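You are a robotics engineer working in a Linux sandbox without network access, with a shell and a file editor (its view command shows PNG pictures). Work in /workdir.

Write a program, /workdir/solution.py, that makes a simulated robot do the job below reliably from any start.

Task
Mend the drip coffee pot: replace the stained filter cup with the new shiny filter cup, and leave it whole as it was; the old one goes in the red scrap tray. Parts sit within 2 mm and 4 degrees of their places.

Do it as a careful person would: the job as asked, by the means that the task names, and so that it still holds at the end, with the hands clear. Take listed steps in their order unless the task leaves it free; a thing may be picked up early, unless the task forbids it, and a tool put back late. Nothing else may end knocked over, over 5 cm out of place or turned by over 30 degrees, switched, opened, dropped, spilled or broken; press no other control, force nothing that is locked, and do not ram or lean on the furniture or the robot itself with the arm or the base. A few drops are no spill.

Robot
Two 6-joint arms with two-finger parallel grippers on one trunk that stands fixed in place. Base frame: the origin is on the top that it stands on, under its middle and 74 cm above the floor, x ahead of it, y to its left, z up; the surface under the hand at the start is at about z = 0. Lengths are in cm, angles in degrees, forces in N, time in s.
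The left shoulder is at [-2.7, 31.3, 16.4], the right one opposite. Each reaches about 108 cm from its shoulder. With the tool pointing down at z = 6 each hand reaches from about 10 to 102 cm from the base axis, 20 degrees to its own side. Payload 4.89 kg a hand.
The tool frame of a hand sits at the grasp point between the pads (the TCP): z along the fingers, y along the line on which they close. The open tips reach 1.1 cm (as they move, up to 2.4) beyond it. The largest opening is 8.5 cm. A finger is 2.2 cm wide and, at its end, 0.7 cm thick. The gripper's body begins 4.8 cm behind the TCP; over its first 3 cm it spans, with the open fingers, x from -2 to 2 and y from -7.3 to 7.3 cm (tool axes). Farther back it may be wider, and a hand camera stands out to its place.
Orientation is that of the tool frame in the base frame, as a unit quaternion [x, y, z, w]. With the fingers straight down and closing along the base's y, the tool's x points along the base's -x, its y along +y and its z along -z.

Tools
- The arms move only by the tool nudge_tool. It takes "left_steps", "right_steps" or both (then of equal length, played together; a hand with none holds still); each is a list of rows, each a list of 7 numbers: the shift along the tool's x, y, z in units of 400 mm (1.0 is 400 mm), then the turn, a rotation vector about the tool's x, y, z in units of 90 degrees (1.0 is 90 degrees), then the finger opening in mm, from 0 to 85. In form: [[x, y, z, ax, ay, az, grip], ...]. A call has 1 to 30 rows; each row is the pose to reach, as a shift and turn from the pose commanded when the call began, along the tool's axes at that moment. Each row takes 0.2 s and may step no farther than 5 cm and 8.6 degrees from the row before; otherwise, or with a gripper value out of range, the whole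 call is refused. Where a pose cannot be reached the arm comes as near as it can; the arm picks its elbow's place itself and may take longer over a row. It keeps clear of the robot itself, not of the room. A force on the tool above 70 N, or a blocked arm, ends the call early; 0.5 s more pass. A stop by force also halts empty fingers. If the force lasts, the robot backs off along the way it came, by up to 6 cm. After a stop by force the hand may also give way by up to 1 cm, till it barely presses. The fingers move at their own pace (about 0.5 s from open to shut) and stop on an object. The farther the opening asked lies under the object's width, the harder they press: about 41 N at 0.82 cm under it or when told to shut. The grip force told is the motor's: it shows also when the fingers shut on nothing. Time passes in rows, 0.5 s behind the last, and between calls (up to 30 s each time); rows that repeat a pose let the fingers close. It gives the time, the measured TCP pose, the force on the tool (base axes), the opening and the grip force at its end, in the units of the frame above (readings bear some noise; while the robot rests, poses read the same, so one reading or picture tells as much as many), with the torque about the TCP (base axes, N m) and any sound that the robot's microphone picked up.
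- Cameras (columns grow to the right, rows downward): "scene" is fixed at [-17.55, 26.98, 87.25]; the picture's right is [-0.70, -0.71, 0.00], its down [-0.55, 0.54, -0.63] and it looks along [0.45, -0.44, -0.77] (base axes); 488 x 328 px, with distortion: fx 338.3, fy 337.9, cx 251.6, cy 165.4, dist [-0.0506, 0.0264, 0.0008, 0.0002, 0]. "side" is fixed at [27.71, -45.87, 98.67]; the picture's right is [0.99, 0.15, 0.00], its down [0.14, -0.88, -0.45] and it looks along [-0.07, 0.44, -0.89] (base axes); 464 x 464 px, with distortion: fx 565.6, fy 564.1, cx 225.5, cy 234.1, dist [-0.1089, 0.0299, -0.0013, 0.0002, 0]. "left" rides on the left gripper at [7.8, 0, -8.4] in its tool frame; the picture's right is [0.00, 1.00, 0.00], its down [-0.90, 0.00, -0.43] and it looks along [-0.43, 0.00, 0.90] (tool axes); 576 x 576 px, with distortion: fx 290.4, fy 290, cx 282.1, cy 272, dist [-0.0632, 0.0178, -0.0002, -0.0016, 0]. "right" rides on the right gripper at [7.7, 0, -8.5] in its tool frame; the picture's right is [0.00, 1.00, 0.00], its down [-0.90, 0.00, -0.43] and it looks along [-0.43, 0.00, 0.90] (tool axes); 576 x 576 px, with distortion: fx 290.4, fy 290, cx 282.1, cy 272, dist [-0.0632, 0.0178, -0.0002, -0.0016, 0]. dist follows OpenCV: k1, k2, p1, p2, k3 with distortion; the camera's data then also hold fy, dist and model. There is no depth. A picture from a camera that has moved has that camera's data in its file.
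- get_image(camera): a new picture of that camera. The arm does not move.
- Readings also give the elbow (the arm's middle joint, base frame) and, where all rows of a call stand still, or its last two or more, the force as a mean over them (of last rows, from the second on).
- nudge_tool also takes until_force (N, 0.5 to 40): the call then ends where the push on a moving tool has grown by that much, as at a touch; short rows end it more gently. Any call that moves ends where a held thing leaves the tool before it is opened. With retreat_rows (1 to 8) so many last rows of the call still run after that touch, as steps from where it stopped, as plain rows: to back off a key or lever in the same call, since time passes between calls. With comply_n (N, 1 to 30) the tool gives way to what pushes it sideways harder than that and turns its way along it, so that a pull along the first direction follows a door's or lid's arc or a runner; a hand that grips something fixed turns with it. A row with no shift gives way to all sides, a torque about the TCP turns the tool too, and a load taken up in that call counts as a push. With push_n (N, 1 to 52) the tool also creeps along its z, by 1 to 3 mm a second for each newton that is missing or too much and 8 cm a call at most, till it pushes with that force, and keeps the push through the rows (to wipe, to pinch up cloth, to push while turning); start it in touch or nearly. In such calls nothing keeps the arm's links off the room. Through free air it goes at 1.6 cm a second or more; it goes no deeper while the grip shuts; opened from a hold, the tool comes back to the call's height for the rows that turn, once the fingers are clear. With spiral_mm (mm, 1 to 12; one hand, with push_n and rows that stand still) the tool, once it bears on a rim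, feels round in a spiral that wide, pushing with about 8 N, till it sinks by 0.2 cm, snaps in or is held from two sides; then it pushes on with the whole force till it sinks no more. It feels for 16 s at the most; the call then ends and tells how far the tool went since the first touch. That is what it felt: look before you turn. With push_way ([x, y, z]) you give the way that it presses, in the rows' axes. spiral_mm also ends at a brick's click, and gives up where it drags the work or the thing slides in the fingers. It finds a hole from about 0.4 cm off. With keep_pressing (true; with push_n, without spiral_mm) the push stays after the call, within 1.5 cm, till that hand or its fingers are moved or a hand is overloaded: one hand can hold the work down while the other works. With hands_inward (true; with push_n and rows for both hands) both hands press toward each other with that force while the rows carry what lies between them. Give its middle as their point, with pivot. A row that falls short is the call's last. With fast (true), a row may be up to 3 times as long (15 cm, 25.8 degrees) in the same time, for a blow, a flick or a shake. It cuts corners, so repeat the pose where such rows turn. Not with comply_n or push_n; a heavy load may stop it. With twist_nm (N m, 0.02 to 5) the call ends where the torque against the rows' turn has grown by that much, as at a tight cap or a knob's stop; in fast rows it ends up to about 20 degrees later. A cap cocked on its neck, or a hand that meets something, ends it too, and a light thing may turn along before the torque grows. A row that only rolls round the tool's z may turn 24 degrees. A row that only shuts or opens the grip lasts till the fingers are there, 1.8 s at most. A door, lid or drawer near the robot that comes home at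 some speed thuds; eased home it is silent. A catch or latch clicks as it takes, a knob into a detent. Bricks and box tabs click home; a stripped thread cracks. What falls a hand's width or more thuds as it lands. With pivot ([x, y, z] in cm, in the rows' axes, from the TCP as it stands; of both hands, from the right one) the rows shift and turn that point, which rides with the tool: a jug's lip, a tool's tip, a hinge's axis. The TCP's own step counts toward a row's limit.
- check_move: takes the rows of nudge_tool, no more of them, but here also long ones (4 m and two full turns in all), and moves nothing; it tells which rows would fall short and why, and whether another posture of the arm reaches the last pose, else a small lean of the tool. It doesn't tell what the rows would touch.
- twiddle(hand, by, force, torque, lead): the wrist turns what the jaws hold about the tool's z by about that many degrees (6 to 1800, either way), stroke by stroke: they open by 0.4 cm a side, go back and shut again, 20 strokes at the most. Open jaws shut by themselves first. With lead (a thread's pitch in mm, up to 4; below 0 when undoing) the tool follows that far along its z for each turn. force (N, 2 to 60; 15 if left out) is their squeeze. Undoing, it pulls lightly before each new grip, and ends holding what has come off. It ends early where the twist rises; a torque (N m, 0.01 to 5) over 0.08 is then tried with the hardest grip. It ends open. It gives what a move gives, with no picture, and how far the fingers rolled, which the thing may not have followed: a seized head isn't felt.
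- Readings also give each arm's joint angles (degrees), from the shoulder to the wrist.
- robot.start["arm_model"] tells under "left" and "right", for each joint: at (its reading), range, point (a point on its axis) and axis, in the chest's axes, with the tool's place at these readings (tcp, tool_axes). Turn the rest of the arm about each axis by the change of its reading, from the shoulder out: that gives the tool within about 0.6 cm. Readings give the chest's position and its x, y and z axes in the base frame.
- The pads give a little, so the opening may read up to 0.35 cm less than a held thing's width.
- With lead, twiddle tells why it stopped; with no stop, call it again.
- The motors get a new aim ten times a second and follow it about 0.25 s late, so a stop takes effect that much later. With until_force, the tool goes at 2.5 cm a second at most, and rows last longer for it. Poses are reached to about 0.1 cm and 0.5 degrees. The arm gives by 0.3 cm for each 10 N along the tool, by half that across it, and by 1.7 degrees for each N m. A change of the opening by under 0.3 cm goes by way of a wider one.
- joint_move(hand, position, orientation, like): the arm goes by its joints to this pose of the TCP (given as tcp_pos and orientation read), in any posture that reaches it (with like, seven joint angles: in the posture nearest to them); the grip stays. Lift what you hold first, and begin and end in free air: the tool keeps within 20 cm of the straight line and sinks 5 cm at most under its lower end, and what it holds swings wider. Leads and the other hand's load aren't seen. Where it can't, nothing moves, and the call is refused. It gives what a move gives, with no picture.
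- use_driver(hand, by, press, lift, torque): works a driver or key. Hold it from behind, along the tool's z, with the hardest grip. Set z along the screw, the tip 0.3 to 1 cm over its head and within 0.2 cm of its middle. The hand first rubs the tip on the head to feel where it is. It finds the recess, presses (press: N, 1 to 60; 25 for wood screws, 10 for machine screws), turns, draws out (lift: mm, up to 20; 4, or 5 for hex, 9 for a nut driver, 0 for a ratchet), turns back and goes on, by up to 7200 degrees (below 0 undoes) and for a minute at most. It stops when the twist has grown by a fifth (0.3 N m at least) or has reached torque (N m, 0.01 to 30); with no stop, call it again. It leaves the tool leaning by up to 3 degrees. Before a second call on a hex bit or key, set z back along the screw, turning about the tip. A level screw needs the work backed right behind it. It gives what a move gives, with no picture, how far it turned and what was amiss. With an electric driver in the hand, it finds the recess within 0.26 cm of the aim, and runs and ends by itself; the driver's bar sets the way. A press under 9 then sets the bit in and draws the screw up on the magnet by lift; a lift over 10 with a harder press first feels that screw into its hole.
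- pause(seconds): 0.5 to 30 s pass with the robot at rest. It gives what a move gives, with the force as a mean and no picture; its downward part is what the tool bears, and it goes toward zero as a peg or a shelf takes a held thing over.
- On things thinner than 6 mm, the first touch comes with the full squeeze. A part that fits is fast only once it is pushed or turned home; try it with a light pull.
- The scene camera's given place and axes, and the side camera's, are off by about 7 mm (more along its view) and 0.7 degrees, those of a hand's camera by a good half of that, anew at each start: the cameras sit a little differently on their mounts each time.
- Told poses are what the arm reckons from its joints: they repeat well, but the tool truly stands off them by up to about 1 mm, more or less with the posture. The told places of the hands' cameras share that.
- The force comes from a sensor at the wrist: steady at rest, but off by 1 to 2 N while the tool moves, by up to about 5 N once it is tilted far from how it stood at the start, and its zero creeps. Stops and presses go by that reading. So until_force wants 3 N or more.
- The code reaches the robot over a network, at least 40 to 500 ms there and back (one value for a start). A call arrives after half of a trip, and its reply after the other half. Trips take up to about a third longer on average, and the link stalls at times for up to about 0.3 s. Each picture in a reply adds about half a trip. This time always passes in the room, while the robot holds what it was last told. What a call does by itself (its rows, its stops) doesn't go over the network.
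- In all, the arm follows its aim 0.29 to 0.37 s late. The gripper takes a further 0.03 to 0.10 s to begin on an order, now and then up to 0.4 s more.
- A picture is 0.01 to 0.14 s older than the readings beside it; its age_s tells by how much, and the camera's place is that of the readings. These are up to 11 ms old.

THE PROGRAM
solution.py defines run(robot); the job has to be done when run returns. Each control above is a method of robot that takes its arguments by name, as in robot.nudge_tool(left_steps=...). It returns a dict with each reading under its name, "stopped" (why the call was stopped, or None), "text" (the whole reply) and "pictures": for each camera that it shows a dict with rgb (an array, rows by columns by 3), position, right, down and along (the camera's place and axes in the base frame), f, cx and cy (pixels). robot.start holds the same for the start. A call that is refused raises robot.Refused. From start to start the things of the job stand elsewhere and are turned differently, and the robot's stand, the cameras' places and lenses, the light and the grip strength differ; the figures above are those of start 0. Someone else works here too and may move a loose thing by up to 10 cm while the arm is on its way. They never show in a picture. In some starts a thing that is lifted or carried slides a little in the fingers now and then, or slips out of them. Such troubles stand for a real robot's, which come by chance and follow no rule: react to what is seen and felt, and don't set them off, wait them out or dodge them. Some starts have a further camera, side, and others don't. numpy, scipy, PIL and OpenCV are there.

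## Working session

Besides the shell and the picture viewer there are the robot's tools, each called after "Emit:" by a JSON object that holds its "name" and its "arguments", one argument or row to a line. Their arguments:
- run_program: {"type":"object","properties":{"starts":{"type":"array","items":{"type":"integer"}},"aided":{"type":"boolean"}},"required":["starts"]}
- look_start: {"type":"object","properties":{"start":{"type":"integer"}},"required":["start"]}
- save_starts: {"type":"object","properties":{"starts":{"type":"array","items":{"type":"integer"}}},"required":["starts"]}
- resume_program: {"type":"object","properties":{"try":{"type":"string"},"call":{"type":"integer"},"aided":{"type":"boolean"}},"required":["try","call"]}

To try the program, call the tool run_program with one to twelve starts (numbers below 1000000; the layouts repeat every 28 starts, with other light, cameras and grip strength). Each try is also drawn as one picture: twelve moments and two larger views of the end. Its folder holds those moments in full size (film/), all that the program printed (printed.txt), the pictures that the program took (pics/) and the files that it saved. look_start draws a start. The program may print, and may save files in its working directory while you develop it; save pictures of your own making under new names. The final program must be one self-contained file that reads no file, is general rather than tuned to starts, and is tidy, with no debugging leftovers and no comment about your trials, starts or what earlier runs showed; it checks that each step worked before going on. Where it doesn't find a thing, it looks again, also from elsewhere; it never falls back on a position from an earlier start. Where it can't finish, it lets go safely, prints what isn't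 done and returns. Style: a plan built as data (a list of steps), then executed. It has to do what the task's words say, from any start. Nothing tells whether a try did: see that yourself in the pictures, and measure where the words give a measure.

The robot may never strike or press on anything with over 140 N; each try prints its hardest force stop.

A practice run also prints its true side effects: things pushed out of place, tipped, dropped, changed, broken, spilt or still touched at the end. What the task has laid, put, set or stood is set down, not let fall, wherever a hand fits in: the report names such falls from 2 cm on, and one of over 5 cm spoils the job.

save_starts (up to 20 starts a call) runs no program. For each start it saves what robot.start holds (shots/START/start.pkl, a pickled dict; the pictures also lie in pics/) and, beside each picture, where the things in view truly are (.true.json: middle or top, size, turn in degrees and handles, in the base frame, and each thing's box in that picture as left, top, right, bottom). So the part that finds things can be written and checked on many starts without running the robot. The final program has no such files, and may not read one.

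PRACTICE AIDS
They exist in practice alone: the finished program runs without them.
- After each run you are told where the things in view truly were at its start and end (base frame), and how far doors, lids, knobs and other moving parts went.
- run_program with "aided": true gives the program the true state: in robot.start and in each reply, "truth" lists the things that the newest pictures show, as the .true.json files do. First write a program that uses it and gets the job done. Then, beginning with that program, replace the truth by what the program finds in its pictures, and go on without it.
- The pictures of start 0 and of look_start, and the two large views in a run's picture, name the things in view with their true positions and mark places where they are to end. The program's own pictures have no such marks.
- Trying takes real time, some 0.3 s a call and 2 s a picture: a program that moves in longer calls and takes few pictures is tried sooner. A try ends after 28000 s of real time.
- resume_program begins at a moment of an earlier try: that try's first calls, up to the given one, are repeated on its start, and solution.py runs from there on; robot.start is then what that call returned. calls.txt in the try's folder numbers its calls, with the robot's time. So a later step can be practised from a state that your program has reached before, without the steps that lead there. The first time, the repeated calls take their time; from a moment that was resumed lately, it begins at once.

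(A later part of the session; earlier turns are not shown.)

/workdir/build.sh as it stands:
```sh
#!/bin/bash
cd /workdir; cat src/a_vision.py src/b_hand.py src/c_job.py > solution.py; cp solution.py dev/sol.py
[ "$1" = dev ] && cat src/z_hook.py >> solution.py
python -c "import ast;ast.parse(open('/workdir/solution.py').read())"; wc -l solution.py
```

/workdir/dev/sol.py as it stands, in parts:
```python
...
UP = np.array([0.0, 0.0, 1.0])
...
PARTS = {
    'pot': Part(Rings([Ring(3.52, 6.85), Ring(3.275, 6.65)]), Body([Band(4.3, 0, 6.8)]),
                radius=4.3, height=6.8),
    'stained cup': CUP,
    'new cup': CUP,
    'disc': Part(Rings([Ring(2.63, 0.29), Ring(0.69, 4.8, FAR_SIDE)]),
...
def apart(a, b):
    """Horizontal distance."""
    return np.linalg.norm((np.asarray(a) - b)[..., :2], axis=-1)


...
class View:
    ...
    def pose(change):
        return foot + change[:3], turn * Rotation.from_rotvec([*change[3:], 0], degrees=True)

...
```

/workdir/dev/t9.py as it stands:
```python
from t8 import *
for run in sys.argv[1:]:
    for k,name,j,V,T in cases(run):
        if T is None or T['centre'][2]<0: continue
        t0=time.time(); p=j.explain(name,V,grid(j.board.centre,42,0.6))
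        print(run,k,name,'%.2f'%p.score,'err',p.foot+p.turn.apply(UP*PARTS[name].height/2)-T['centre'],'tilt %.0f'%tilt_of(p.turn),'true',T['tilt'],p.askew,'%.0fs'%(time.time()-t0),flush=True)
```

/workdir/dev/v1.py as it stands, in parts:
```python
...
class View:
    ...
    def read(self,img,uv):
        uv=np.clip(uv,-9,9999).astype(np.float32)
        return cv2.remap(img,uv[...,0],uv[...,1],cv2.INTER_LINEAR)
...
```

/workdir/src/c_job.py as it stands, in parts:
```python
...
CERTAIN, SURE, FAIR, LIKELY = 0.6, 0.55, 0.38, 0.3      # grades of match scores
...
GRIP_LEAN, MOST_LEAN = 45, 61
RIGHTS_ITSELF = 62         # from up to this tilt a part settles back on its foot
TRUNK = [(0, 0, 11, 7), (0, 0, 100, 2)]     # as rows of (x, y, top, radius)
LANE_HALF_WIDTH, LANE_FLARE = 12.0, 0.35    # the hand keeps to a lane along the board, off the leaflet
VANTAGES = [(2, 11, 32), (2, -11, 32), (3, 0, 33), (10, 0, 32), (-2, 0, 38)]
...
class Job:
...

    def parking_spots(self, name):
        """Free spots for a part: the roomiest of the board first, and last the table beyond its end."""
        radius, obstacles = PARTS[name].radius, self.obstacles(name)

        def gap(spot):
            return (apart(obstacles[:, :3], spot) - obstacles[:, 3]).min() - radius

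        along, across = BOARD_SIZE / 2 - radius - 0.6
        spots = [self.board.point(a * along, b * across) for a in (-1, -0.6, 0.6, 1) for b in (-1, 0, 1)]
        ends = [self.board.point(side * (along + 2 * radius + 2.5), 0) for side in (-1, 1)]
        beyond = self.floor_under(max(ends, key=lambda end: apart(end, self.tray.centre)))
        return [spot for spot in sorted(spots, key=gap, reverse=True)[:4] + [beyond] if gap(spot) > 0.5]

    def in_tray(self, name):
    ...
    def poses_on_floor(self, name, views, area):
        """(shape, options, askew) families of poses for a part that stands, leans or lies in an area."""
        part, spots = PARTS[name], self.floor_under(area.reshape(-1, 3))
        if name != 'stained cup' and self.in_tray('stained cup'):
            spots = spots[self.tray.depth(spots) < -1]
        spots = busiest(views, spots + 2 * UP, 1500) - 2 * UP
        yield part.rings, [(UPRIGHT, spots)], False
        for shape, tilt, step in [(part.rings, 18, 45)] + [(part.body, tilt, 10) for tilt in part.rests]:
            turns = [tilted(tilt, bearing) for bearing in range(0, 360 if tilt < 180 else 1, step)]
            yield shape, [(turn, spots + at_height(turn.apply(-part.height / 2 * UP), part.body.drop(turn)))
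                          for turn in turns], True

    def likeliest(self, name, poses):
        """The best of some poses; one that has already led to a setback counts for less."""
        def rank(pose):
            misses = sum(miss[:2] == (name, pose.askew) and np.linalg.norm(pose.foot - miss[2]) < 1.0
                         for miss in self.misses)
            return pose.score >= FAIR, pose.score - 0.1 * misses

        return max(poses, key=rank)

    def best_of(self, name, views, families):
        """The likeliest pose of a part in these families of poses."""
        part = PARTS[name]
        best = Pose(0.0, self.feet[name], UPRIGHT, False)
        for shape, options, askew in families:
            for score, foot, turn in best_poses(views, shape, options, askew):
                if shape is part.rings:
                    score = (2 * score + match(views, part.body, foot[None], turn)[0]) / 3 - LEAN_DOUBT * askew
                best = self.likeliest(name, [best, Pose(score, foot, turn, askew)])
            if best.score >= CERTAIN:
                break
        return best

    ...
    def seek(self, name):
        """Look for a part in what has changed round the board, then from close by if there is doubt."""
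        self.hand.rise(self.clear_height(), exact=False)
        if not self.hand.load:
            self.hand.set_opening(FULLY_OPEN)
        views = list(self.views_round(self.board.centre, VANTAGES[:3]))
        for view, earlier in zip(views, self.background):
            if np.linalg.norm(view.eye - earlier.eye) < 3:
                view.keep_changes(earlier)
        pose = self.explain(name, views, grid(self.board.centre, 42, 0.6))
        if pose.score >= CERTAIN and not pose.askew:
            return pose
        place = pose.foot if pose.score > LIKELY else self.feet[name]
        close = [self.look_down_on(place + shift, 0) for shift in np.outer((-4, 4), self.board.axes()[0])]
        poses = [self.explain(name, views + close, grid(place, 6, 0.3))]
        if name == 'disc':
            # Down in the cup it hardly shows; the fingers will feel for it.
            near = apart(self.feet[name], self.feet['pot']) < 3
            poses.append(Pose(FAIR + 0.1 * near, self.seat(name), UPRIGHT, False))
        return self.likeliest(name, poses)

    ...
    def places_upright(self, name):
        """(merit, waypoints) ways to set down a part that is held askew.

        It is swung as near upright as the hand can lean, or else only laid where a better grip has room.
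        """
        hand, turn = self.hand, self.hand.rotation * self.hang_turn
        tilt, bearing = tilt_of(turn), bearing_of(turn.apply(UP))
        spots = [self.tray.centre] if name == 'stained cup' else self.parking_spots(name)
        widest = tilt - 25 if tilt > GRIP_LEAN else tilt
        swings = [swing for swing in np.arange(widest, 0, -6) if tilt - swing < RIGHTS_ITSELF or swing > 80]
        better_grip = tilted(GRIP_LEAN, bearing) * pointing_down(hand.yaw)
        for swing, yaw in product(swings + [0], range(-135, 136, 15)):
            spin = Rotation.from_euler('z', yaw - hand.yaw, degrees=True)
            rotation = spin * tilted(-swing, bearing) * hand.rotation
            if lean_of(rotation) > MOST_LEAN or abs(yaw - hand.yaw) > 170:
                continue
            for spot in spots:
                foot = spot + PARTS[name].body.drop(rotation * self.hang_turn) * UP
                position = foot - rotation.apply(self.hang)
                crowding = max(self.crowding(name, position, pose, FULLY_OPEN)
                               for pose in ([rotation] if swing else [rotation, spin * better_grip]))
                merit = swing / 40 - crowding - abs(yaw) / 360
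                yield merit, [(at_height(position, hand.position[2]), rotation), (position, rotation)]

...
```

```bash
cd /workdir; grep -n "" runs/022_start62/trace.txt | sed -n '/DROP dish \[ 22/,+62p' | grep -v " fit .* n[35]" | cut -c1-200
```

```text
463:!!! DROP dish [ 22.12 -10.8   18.36] tilt 0
464:!!! put the spreader dish back: the dish slipped out of the fingers
465:238 recover t534 [ 22.13 -10.8   18.49] err [-0.01  0.    0.  ] yaw -15 op 1.01 F [-0.2, 0.3, 0.1]   
466:239 recover t536 [ 22.12 -10.8   21.99] err [-0.01  0.03 -0.02] yaw -15 op 1.01 F [-0.7, 0.2, -0.1]   
467:240 find_again/seek t538 [ 22.11 -10.77  21.97] err [ 0.01  0.   -0.02] yaw -15 op 8.5 F [-1.0, 0.0, -0.3]   
468:241 find_again/seek/views_round/travel t541 [17.6  -0.25 32.  ] err [-0.02 -0.06  0.02] yaw -0 op 8.5 F [-0.6, 0.2, 0.4]   
469:242 PIC 61 transfer/find_again/seek/views_round/look
470:243 find_again/seek/views_round/travel t544 [ 17.6  -22.25  32.  ] err [0.02 0.02 0.  ] yaw -0 op 8.5 F [-0.7, 0.3, -0.3]   
471:244 PIC 62 transfer/find_again/seek/views_round/look
472:245 find_again/seek/views_round/travel t547 [ 18.6  -11.25  33.  ] err [-0.03  0.    0.  ] yaw 0 op 8.5 F [-0.2, -0.6, 0.4]   
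473:246 PIC 63 transfer/find_again/seek/views_round/look
476:     best_poses 0.66 [ 24.87 -11.51   0.  ] t0 | 0.53 [ 23.94 -11.54   0.8 ] t0
477:  FOUND dish middle [ 24.87 -11.51   1.3 ] tilt 0 bearing 0 ['pot', 'new cup', 'disc'] TRUE ([24.3, -11.6, 2.0], 17)
478:247 pick/sight/look_down_on/travel t552 [29.82 -6.56 20.64] err [ 0.08 -0.04  0.03] yaw 45 op 8.5 F [-0.2, -0.2, -0.1]   
479:248 PIC 64 transfer/pick/sight/look_down_on/look
480:     search dish half 2.0 d [-0.47  0.    0.  ] score 0.82
481:     fit dish n1 [ 24.3  -11.56   0.  ] d [-0.1  -0.05  0.  ] tilt 0.0
482:249 pick/travel t556 [ 24.3  -11.56   6.8 ] err [ 0.04 -0.01  0.02] yaw 45 op 2.5 F [-0.1, 0.4, 0.8]   
483:250 PIC 65 transfer/pick/look
484:     search dish half 0.8 d [0.56 0.16 0.  ] score 0.63
485:!!! put the spreader dish back: the dish is no longer where it was seen
486:251 recover t560 [ 24.34 -11.57  17.  ] err [-0.03  0.04 -0.03] yaw 45 op 2.54 F [-0.6, 0.0, -0.3]   
487:252 find_again/seek t563 [ 24.31 -11.53  16.97] err [ 0.   -0.01 -0.01] yaw 45 op 8.5 F [-0.6, 0.3, -0.2]   
488:253 find_again/seek/views_round/travel t566 [17.6  -0.25 32.  ] err [ 0.07 -0.1   0.02] yaw -0 op 8.5 F [0.0, -0.7, 0.0]   
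489:254 PIC 66 transfer/find_again/seek/views_round/look
490:255 find_again/seek/views_round/travel t570 [ 17.6  -22.25  32.  ] err [-0.04  0.01 -0.06] yaw 0 op 8.5 F [0.0, 0.0, -0.1]   
491:256 PIC 67 transfer/find_again/seek/views_round/look
492:257 find_again/seek/views_round/travel t573 [ 18.6  -11.25  33.  ] err [0.04 0.06 0.05] yaw 0 op 8.5 F [-0.2, -0.3, -0.2]   
493:258 PIC 68 transfer/find_again/seek/views_round/look
496:     best_poses 0.65 [ 24.88 -11.47   0.  ] t0 | 0.54 [ 23.95 -11.55   0.8 ] t0
503:     best_poses 0.87 [ 24.02 -11.53   0.65] t16 | 0.87 [ 23.96 -11.56   0.73] t17 | 0.87 [ 23.96 -11.56   0.73] t17
504:259 find_again/seek/look_down_on/travel t578 [ 30.96 -15.56  23.9 ] err [-0.03 -0.02 -0.04] yaw 0 op 8.5 F [-0.4, 0.3, 0.3]   
505:260 PIC 69 transfer/find_again/seek/look_down_on/look
506:261 find_again/seek/look_down_on/travel t581 [30.96 -7.56 23.9 ] err [-0.   -0.02  0.01] yaw -0 op 8.5 F [0.0, 0.5, 0.0]   
507:262 PIC 70 transfer/find_again/seek/look_down_on/look
509:     best_poses 0.66 [ 24.3  -11.56  -0.  ] t0
510:  FOUND dish middle [ 24.3  -11.56   1.3 ] tilt 0 bearing 0 ['pot', 'new cup', 'disc'] TRUE ([24.3, -11.6, 2.0], 17)
511:263 pick/sight/look_down_on/travel t585 [29.25 -6.61 19.  ] err [ 0.05  0.01 -0.02] yaw 45 op 8.5 F [-0.3, -0.1, 0.1]   
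512:264 PIC 71 transfer/pick/sight/look_down_on/look
513:     search dish half 2.0 d [0.11 0.   0.  ] score 0.84
514:     fit dish n1 [ 24.33 -11.59   0.  ] d [-0.08 -0.03  0.  ] tilt 0.0
515:265 pick/travel t589 [ 24.33 -11.59   6.8 ] err [-0.04  0.01 -0.02] yaw 45 op 2.5 F [-0.2, 0.0, 0.0]   
516:266 PIC 72 transfer/pick/look
517:     search dish half 0.8 d [0.56 0.24 0.  ] score 0.64
518:!!! put the spreader dish back: the dish is no longer where it was seen
519:267 recover t593 [ 24.29 -11.58  17.  ] err [ 0.03  0.   -0.02] yaw 45 op 2.5 F [-0.6, 0.1, 0.0]   
520:268 find_again/seek t595 [ 24.32 -11.58  16.98] err [ 0.    0.   -0.01] yaw 45 op 8.5 F [-0.2, 0.4, 0.0]   
521:269 find_again/seek/views_round/travel t599 [17.6  -0.25 32.  ] err [-0.02 -0.12  0.08] yaw 0 op 8.5 F [-0.4, 0.1, 0.6]   
522:270 PIC 73 transfer/find_again/seek/views_round/look
523:271 find_again/seek/views_round/travel t603 [ 17.6  -22.25  32.  ] err [0.   0.01 0.06] yaw 0 op 8.5 F [-0.2, 0.1, 0.4]   
524:272 PIC 74 transfer/find_again/seek/views_round/look
525:273 find_again/seek/views_round/travel t606 [ 18.6  -11.25  33.  ] err [-0.01 -0.01 -0.08] yaw 0 op 8.5 F [-0.9, -0.2, 0.1]   
```

```bash
cd /workdir; grep -n "" runs/022_start56/trace.txt | sed -n '/DROP new cup/,+150p' | grep -v " fit .* n[35]\|PIC\|views_round" | cut -c1-200 | head -64; grep "FOUND dish" runs/022_start59/trace.txt | tail -3
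```

```text
271:!!! DROP new cup [ 27.91 -13.67  14.42] tilt 0
272:!!! fit the new cup: the new cup slipped out of the fingers
273:143 recover t265 [ 27.91 -13.66  14.38] err [ 0.    0.   -0.01] yaw -90 op 0.99 F [0.6, -1.2, -0.7]   
274:144 recover t267 [ 27.91 -13.66  20.86] err [-0.04  0.01  0.06] yaw -90 op 0.99 F [0.9, -0.6, -0.1]   
275:145 find_again/seek t269 [ 27.87 -13.65  20.92] err [0. 0. 0.] yaw -90 op 8.51 F [1.0, -0.4, 0.1]   
286:     best_poses 0.23 [ 28.44 -12.74   0.8 ] t0 | 0.20 [ 28.06 -13.09   0.8 ] t0 | 0.14 [ 33.97 -13.74   0.  ] t0
293:     best_poses 0.30 [ 30.4  -13.07   1.37] t21 | 0.27 [ 30.45 -13.09   1.35] t20 | 0.26 [ 26.18 -13.11   1.58] t20
300:     best_poses 0.70 [ 28.86 -12.99   4.01] t99 | 0.69 [ 28.86 -13.     4.02] t99 | 0.32 [21.68 12.25  3.89] t99
301:152 find_again/seek/look_down_on/travel t289 [ 35.75 -16.99  20.86] err [-0.   -0.07 -0.04] yaw -0 op 8.51 F [0.9, -0.1, -0.2]   
303:154 find_again/seek/look_down_on/travel t291 [35.96 -8.99 20.86] err [0.03 0.02 0.01] yaw -0 op 8.51 F [0.1, 0.2, -0.5]   
307:     best_poses 0.16 [ 28.4  -12.81   0.8 ] t0 | 0.14 [ 33.66 -12.41   0.  ] t0
314:     best_poses 0.24 [ 30.88 -12.54   1.05] t19 | 0.21 [ 35.55 -12.17   1.2 ] t18 | 0.20 [ 31.56 -14.18   0.96] t19
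321:     best_poses 0.70 [ 28.85 -13.03   4.08] t99 | 0.28 [ 37.96 -13.1    3.69] t98 | 0.24 [ 31.07 -12.99   4.93] t100
322:  FOUND new cup middle [ 32.2  -13.03   3.52] tilt 99 bearing -0 ['pot'] TRUE ([32.3, -13.0, 3.5], 100)
323:    reach True [ 33.09 -13.03   4.17] lean 0 yaw -0
324:157 pick_askew t303 [ 33.09 -13.03  19.88] err [-0.1  -0.01  0.05] yaw -0 op 8.51 F [0.3, -0.1, -0.2]   
325:158 pick_askew t308 [ 33.09 -13.03   9.17] err [-0.02 -0.04  0.  ] yaw -0 op 8.51 F [-0.5, -0.1, 0.3]   
326:159 pick_askew t311 [ 33.09 -13.03   4.17] err [-0.01  0.    0.  ] yaw -0 op 8.51 F [0.2, -0.4, -0.4]   
327:160 pick_askew t313 [ 33.08 -13.03   4.17] err [0.   0.   0.02] yaw -0 op 5.89 F [0.6, -1.2, -0.4]   
328:161 pick_askew t315 [ 33.08 -13.03   6.69] err [ 0.05  0.03 -0.04] yaw -0 op 5.89 F [0.0, -0.1, -1.1]  HELD err [-3.4   0.    5.64] tilt 100 
329:162 pick_askew t318 [ 33.13 -13.    19.88] err [-0.01  0.03  0.04] yaw -0 op 5.89 F [0.1, 0.9, -1.6]  HELD err [-3.41  0.03  5.61] tilt 100 
330:    reach False [ 20.59 -35.31   5.71] lean 57 yaw -105
331:    reach False [ 21.17 -35.75   5.68] lean 51 yaw -90
332:    reach False [ 20.5  -35.66   5.68] lean 51 yaw -105
333:    reach False [ 21.17 -36.08   5.59] lean 45 yaw -90
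334:    reach False [ 19.55 -35.95   5.44] lean 39 yaw -120
335:    reach False [ 20.41 -35.99   5.59] lean 45 yaw -105
336:    reach True [ 24.19 -20.01   6.24] lean 39 yaw 105
337:170 stand_up t323 [ 24.19 -20.01  19.92] err [ 0.   -0.03 -0.07] yaw 105 op 5.89 F [1.2, 1.6, 0.9]  HELD err [ 0.72 -2.86  3.91] tilt 62 
338:171 stand_up t329 [ 24.19 -20.01   7.74] err [ 0.09 -0.09  0.14] yaw 105 op 5.89 F [1.8, 0.7, 1.7]  HELD err [ 0.73 -2.94  3.97] tilt 62 
339:172 stand_up t332 [ 24.19 -20.01   4.74] err [ 0.05 -0.12  1.37] yaw 105 op 5.89 F [1.6, 1.0, 2.3] stopped in row 14 (left hand): HELD err [ 0.78 -2.88  3.9 ] tilt 62 
340:173 stand_up t334 [ 24.24 -20.13   6.11] err [0.01 0.12 0.02] yaw 105 op 7.68 F [1.0, 1.5, 1.5]   
341:174 stand_up t338 [ 25.08 -23.02  19.2 ] err [-0.02 -0.1  -0.05] yaw 106 op 7.68 F [1.0, 1.2, 1.2]   
342:!!! fit the new cup: the new cup was askew and has been set down afresh
343:175 recover t339 [ 25.06 -23.12  19.4 ] err [0.03 0.02 0.03] yaw 106 op 7.68 F [1.8, 0.7, 0.7]   
344:176 recover t343 [ 21.75 -10.95  19.43] err [-0.02 -0.02 -0.03] yaw 0 op 7.68 F [1.2, 0.3, -1.0]   
345:177 find_again/seek t345 [ 21.73 -10.97  19.4 ] err [0. 0. 0.] yaw 0 op 8.48 F [0.8, 0.1, -0.7]   
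355:     best_poses 0.29 [ 23.98 -20.96   0.8 ] t0 | 0.29 [ 23.98 -20.96   0.8 ] t0 | 0.24 [ 23.62 -20.18   0.8 ] t0
362:     best_poses 0.30 [ 23.66 -18.81   1.99] t20 | 0.27 [ 23.73 -23.12   1.62] t18 | 0.26 [ 25.71 -19.79   1.71] t18
369:     best_poses 0.33 [21.86 11.44  3.98] t99 | 0.33 [ 23.94 -16.25   4.7 ] t100 | 0.29 [ 23.22 -16.5    4.92] t100
372:     best_poses 0.33 [ 24.28 -21.34   7.23] t176 | 0.32 [ 23.73 -19.64   8.03] t178
373:184 find_again/seek/look_down_on/travel t363 [28.76  7.44 16.  ] err [0.   0.04 0.03] yaw -0 op 8.48 F [0.4, -0.2, -0.1]   
375:186 find_again/seek/look_down_on/travel t365 [28.97 15.44 16.  ] err [-0.15 -0.02  0.  ] yaw -0 op 8.48 F [0.7, -0.2, -1.1]   
379:     best_poses 0.10 [16.95 11.    0.  ] t0 | 0.10 [17.04 11.9  -0.  ] t0
386:     best_poses 0.12 [25.99  3.96  1.73] t18 | 0.10 [27.11  5.    0.99] t18 | 0.10 [17.22 12.66  1.02] t18
393:     best_poses 0.23 [22.18 11.68  3.88] t99 | 0.23 [22.17 11.92  3.84] t99 | 0.21 [22.01 13.05  3.85] t98
397:     best_poses 0.13 [16.93 11.12  6.77] t179 | 0.13 [16.95 12.31  6.82] t179 | 0.11 [16.72 10.41  6.66] t178
398:  FOUND new cup middle [ 28.44 -23.28   2.84] tilt 99 bearing -0 ['pot'] TRUE ([24.3, -20.4, 5.0], 62)
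399:!!! fit the new cup: the new cup can't be found
400:188 find_again/seek t373 [28.82 15.42 16.  ] err [0.01 0.   0.  ] yaw -0 op 8.48 F [0.8, -0.5, -1.0]   
410:     best_poses 0.26 [ 24.52 -21.13   0.8 ] t0 | 0.26 [ 24.52 -21.13   0.8 ] t0 | 0.23 [ 23.57 -20.11   0.8 ] t0
417:     best_poses 0.31 [ 23.73 -18.81   1.79] t20 | 0.31 [ 25.01 -19.1    1.79] t19 | 0.28 [ 23.12 -19.3    1.73] t19
  FOUND dish middle [48.65 -9.32  1.3 ] tilt 0 bearing 0 ['pot', 'new cup', 'disc'] TRUE ([48.1, -9.2, 1.9], 16)
  FOUND dish middle [48.09 -9.28  1.3 ] tilt 0 bearing 0 ['pot', 'new cup', 'disc'] TRUE ([48.1, -9.2, 1.9], 16)
  FOUND dish middle [48.08 -9.28  1.3 ] tilt 0 bearing 0 ['pot', 'new cup', 'disc'] TRUE ([48.1, -9.2, 1.9], 16)
```

```bash
cd /workdir; python - <<'EOF'
p='src/c_job.py'; s=open(p).read()
def rep(a,b):
    global s
    assert s.count(a)==1,(s.count(a),a)
    s=s.replace(a,b)
a=s.index('    def likeliest(self'); b=s.index('    def best_of')
s=s[:a]+'''    def credit(self, name, pose):
        """A pose's score, less a little for each setback that it has already led to."""
        return pose.score - 0.1 * sum(
            miss[:2] == (name, pose.askew) and np.linalg.norm(pose.foot - miss[2]) < 1.0 for miss in self.misses)

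    def likeliest(self, name, poses):
        return max(poses, key=lambda pose: (pose.score >= FAIR, self.credit(name, pose)))

'''+s[b:]
rep("            if best.score >= CERTAIN:\n","            if self.credit(name, best) >= CERTAIN:\n")
rep("        if pose.score >= CERTAIN and not pose.askew:","        if self.credit(name, pose) >= CERTAIN and not pose.askew:")
rep("        for shape, tilt, step in [(part.rings, 18, 45)] + [(part.body, tilt, 10) for tilt in part.rests]:",
    "        lying = [(part.body, tilt, 10) for tilt in (*part.rests, PROPPED_TILT)]\n        for shape, tilt, step in [(part.rings, LEANING_TILT, 45)] + lying:")
rep("RIGHTS_ITSELF = 62         # from up to this tilt a part settles back on its foot\n",
    "RIGHTS_ITSELF = 62          # from up to this tilt a part settles back on its foot\nLEANING_TILT, PROPPED_TILT = 18, 60     # of a part over the board's edge, and against the pot\n")
rep('''    def parking_spots(self, name):
        """Free spots for a part: the roomiest of the board first, and last the table beyond its end."""
        radius, obstacles = PARTS[name].radius, self.obstacles(name)

        def gap(spot):
            return (apart(obstacles[:, :3], spot) - obstacles[:, 3]).min() - radius

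        along, across''','''    def gap(self, name, spot):
        """How much room a part would have round it at this spot."""
        obstacles = self.obstacles(name)
        return (apart(obstacles[:, :3], spot) - obstacles[:, 3]).min() - PARTS[name].radius

    def parking_spots(self, name):
        """Free spots for a part: the roomiest of the board first, and last the table beyond its end."""
        radius = PARTS[name].radius
        along, across''')
rep('''        return [spot for spot in sorted(spots, key=gap, reverse=True)[:4] + [beyond] if gap(spot) > 0.5]
''','''        spots.sort(key=lambda spot: -self.gap(name, spot))
        return [spot for spot in spots[:4] + [beyond] if self.gap(name, spot) > 0.5]
''')
rep('''                merit = swing / 40 - crowding - abs(yaw) / 360
''','''                top = foot + (rotation * self.hang_turn).apply(PARTS[name].height * UP)
                merit = swing / 40 - crowding + min(self.gap(name, top), 0) - abs(yaw) / 360
''')
open(p,'w').write(s)
EOF
./build.sh dev; python dev/t9.py 022_start56 2>&1 | cut -c1-150 | head -7; grep -n "FOUND lid\|pick_askew\|reach True\|stand_up" runs/022_start59/trace.txt | cut -c1-190 | head -50
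```

```text
1425 solution.py
022_start56 11 lid 0.67 err [-0.08  0.02 -0.05] tilt 0 true 0 False 0s
022_start56 19 dish 0.79 err [-0.07  0.03  0.  ] tilt 0 true 0 False 0s
022_start56 35 new cup 0.70 err [-0.09 -0.04 -0.03] tilt 99 true 100 True 9s
022_start56 40 new cup 0.64 err [-0.12  0.14  0.13] tilt 62 true 62 True 15s
022_start56 45 new cup 0.64 err [-0.06  0.1  -0.09] tilt 64 true 62 True 17s
022_start56 50 new cup 0.66 err [-0.05  0.07 -0.11] tilt 64 true 62 True 17s
022_start56 55 new cup 0.68 err [-0.08  0.09 -0.07] tilt 64 true 62 True 17s
186:  FOUND lid middle [ 40.53 -13.49   2.68] tilt 129 bearing -175 ['pot', 'stained cup', 'disc', 'dish'] TRUE ([40.4, -13.5, 2.9], 130)
187:    reach True [ 41.52 -13.41   4.43] lean 15 yaw 5
188:49 pick_askew t101 [ 40.23 -13.52  23.2 ] err [ 0.02  0.02 -0.02] yaw 5 op 8.53 F [-0.5, 0.0, 0.4]   
189:50 pick_askew t108 [ 40.23 -13.52   9.26] err [0.02 0.02 0.22] yaw 5 op 8.53 F [-1.1, 0.1, 0.7] stopped in row 29 (right hand)  
236:  FOUND lid middle [ 40.52 -13.49   2.71] tilt 130 bearing -176 ['pot', 'stained cup', 'disc', 'dish'] TRUE ([40.4, -13.5, 2.9], 130)
240:    reach True [ 41.5  -13.41   4.47] lean 15 yaw 4
241:69 pick_askew t143 [49.27 -9.35 23.2 ] err [ 0.01 -0.01  0.02] yaw 0 op 8.53 F [1.0, 0.0, 0.0]   
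242:70 pick_askew t145 [ 40.21 -13.51  23.2 ] err [ 0.03 -0.04  0.03] yaw 5 op 8.53 F [-0.1, 0.2, -0.3]   
243:71 pick_askew t152 [ 40.21 -13.51   9.3 ] err [0.11 0.07 0.33] yaw 4 op 8.53 F [-0.2, -0.8, 0.6] stopped in row 29 (right hand)  
291:  FOUND lid middle [ 40.52 -13.48   2.74] tilt 129 bearing -175 ['pot', 'stained cup', 'disc', 'dish'] TRUE ([40.4, -13.5, 2.9], 130)
295:    reach True [ 41.51 -13.4    4.49] lean 15 yaw 5
296:90 pick_askew t186 [49.28 -9.35 23.2 ] err [ 0.01 -0.01  0.03] yaw -0 op 8.53 F [0.7, 0.2, -0.3]   
297:91 pick_askew t187 [ 40.22 -13.51  23.2 ] err [ 0.01 -0.03 -0.04] yaw 5 op 8.53 F [0.0, 0.3, -0.3]   
298:92 pick_askew t194 [ 40.22 -13.51   9.32] err [0.07 0.06 0.29] yaw 5 op 8.53 F [-0.3, -0.8, 0.7] stopped in row 29 (right hand)  
344:  FOUND lid middle [ 42.3  -13.42   2.73] tilt 131 bearing -3 ['pot', 'stained cup', 'disc', 'dish'] TRUE ([40.4, -13.5, 2.9], 130)
345:    reach True [ 41.34 -13.38   4.53] lean 15 yaw -3
346:108 pick_askew t227 [49.3  -9.36 23.2 ] err [-0.08  0.03  0.06] yaw 0 op 8.53 F [0.0, 0.3, -0.3]   
347:109 pick_askew t228 [ 42.64 -13.44  23.2 ] err [ 0.07  0.   -0.02] yaw -3 op 8.53 F [0.9, 1.0, 0.5]   
348:110 pick_askew t235 [ 42.64 -13.44   9.36] err [-0.02 -0.01 -0.02] yaw -3 op 8.53 F [1.1, 1.2, 0.5]   
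349:111 pick_askew t238 [ 41.34 -13.38   4.53] err [-0.02 -0.07 -0.03] yaw -3 op 8.53 F [1.2, 1.1, 0.0]   
350:112 pick_askew t240 [ 41.32 -13.45   4.5 ] err [-0.04  0.04  0.04] yaw -3 op 6.88 F [0.8, 0.4, 1.0]   
351:113 pick_askew t242 [ 41.28 -13.41   7.04] err [-0.04  0.   -0.03] yaw -3 op 6.88 F [1.2, 0.8, -0.3]  HELD err [0.27 0.16 6.19] tilt 130 
352:114 pick_askew t246 [ 41.24 -13.41  23.2 ] err [-0.05  0.04 -0.01] yaw -3 op 6.88 F [0.7, 0.1, -0.2]  HELD err [0.22 0.2  6.17] tilt 130 
354:    reach True [ 35.65 -16.66   4.77] lean 16 yaw -60
355:117 stand_up t250 [ 35.65 -16.66  23.19] err [ 0.01  0.04 -0.03] yaw -60 op 6.88 F [0.4, 0.7, -0.2]  HELD err [ 0.26 -0.02  6.23] tilt 131 
356:119 stand_up t259 [ 35.65 -16.66   6.27] err [-0.06  0.06 -0.04] yaw -60 op 6.88 F [0.4, 0.5, -0.5]  HELD err [ 0.28 -0.1   6.21] tilt 130 
357:120 stand_up t262 [ 35.65 -16.66   3.27] err [-0.   -0.02  1.28] yaw -60 op 6.88 F [0.1, 1.2, 0.0] stopped in row 14 (right hand) HELD err [ 0.34 -0.08  6.23] tilt 130 
358:121 stand_up t264 [ 35.65 -16.68   4.55] err [0. 0. 0.] yaw -60 op 8.53 F [0.3, 1.0, -0.1]   
359:122 stand_up t269 [ 36.33 -17.83  23.2 ] err [-0.01 -0.04 -0.01] yaw -60 op 8.53 F [0.0, 0.9, -1.1]   
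404:  FOUND lid middle [ 35.18 -16.     2.8 ] tilt 130 bearing 129 ['pot', 'stained cup', 'disc', 'dish'] TRUE ([35.1, -16.0, 2.8], 130)
405:    reach True [ 35.8  -16.77   4.55] lean 15 yaw -51
406:137 pick_askew t300 [ 42.29 -11.03  23.2 ] err [ 0.   -0.03  0.04] yaw 0 op 8.53 F [0.1, 0.0, -0.2]   
407:138 pick_askew t302 [ 34.99 -15.76  23.2 ] err [-0.01  0.    0.05] yaw -51 op 8.53 F [1.2, -0.3, 0.2]   
408:139 pick_askew t309 [ 34.99 -15.76   9.38] err [ 0.01  0.07 -0.05] yaw -51 op 8.53 F [0.5, -0.1, 0.9]   
409:140 pick_askew t312 [ 35.8  -16.77   4.55] err [-0.08 -0.04 -0.  ] yaw -52 op 8.53 F [0.3, -0.6, 0.7]   
410:141 pick_askew t314 [ 35.72 -16.81   4.55] err [ 0.03 -0.02  0.04] yaw -52 op 6.91 F [0.0, -0.1, 0.3]   
411:142 pick_askew t316 [ 35.75 -16.83   7.09] err [ 0.04  0.03 -0.06] yaw -52 op 6.91 F [0.2, 0.3, -0.5]  HELD err [ 1.21 -1.33  6.27] tilt 130 
412:143 pick_askew t321 [ 35.79 -16.8   23.2 ] err [0.04 0.04 0.11] yaw -52 op 6.91 F [0.9, -0.3, 0.0]  HELD err [ 1.25 -1.39  6.25] tilt 130 
425:    reach True [ 39.19 -16.15   4.63] lean 54 yaw -75
426:157 stand_up t325 [ 39.19 -16.15  23.31] err [-0.03 -0.   -0.07] yaw -75 op 6.91 F [-0.1, 1.2, -2.7]  HELD err [ 0.61 -1.87  3.82] tilt 61 
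427:159 stand_up t334 [ 39.19 -16.15   6.13] err [-0.07 -0.02 -0.01] yaw -75 op 6.91 F [0.4, 1.3, -2.3]  HELD err [ 0.57 -1.88  3.8 ] tilt 61 
428:160 stand_up t337 [ 39.19 -16.15   3.13] err [-0.   -0.03  1.39] yaw -75 op 6.91 F [0.6, 0.9, -1.4] stopped in row 13 (right hand) HELD err [ 0.64 -1.79  3.8 ] tilt 60 
429:161 stand_up t339 [ 39.19 -16.18   4.52] err [0.   0.01 0.01] yaw -75 op 8.53 F [0.5, 1.2, -1.6]   
430:162 stand_up t344 [ 40.25 -20.05  23.2 ] err [ 0.04 -0.11 -0.03] yaw -75 op 8.53 F [0.1, 1.2, -2.2]   
444:  FOUND lid middle [ 39.53 -17.81   3.05] tilt 0 bearing 0 ['pot', 'stained cup', 'disc', 'dish'] TRUE ([39.4, -17.8, 3.1], 0)
```

```bash
cd /workdir; ./build.sh; python -m pyflakes solution.py 2>&1 | head; awk 'length>116{print FILENAME": "FNR": "length}' solution.py; python - <<'EOF'
import ast,re
s=open('solution.py').read(); t=ast.parse(s)
names=set()
for n in ast.walk(t):
    if isinstance(n,(ast.FunctionDef,ast.ClassDef)): names.add(n.name)
    if isinstance(n,ast.Name) and isinstance(n.ctx,ast.Store): names.add(n.id)
    if isinstance(n,ast.Attribute) and isinstance(n.ctx,ast.Store): names.add(n.attr)
print([n for n in names if len(re.findall(r'\b'+n+r'\b',s))<2])
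print(re.findall(r'.*(?:truth|open\(|pickle|DROP).*',s))
EOF
```

```text
1359 solution.py
python3.13: No module named pyflakes
solution.py: 1064: 119
solution.py: 1201: 120
[]
[]
```

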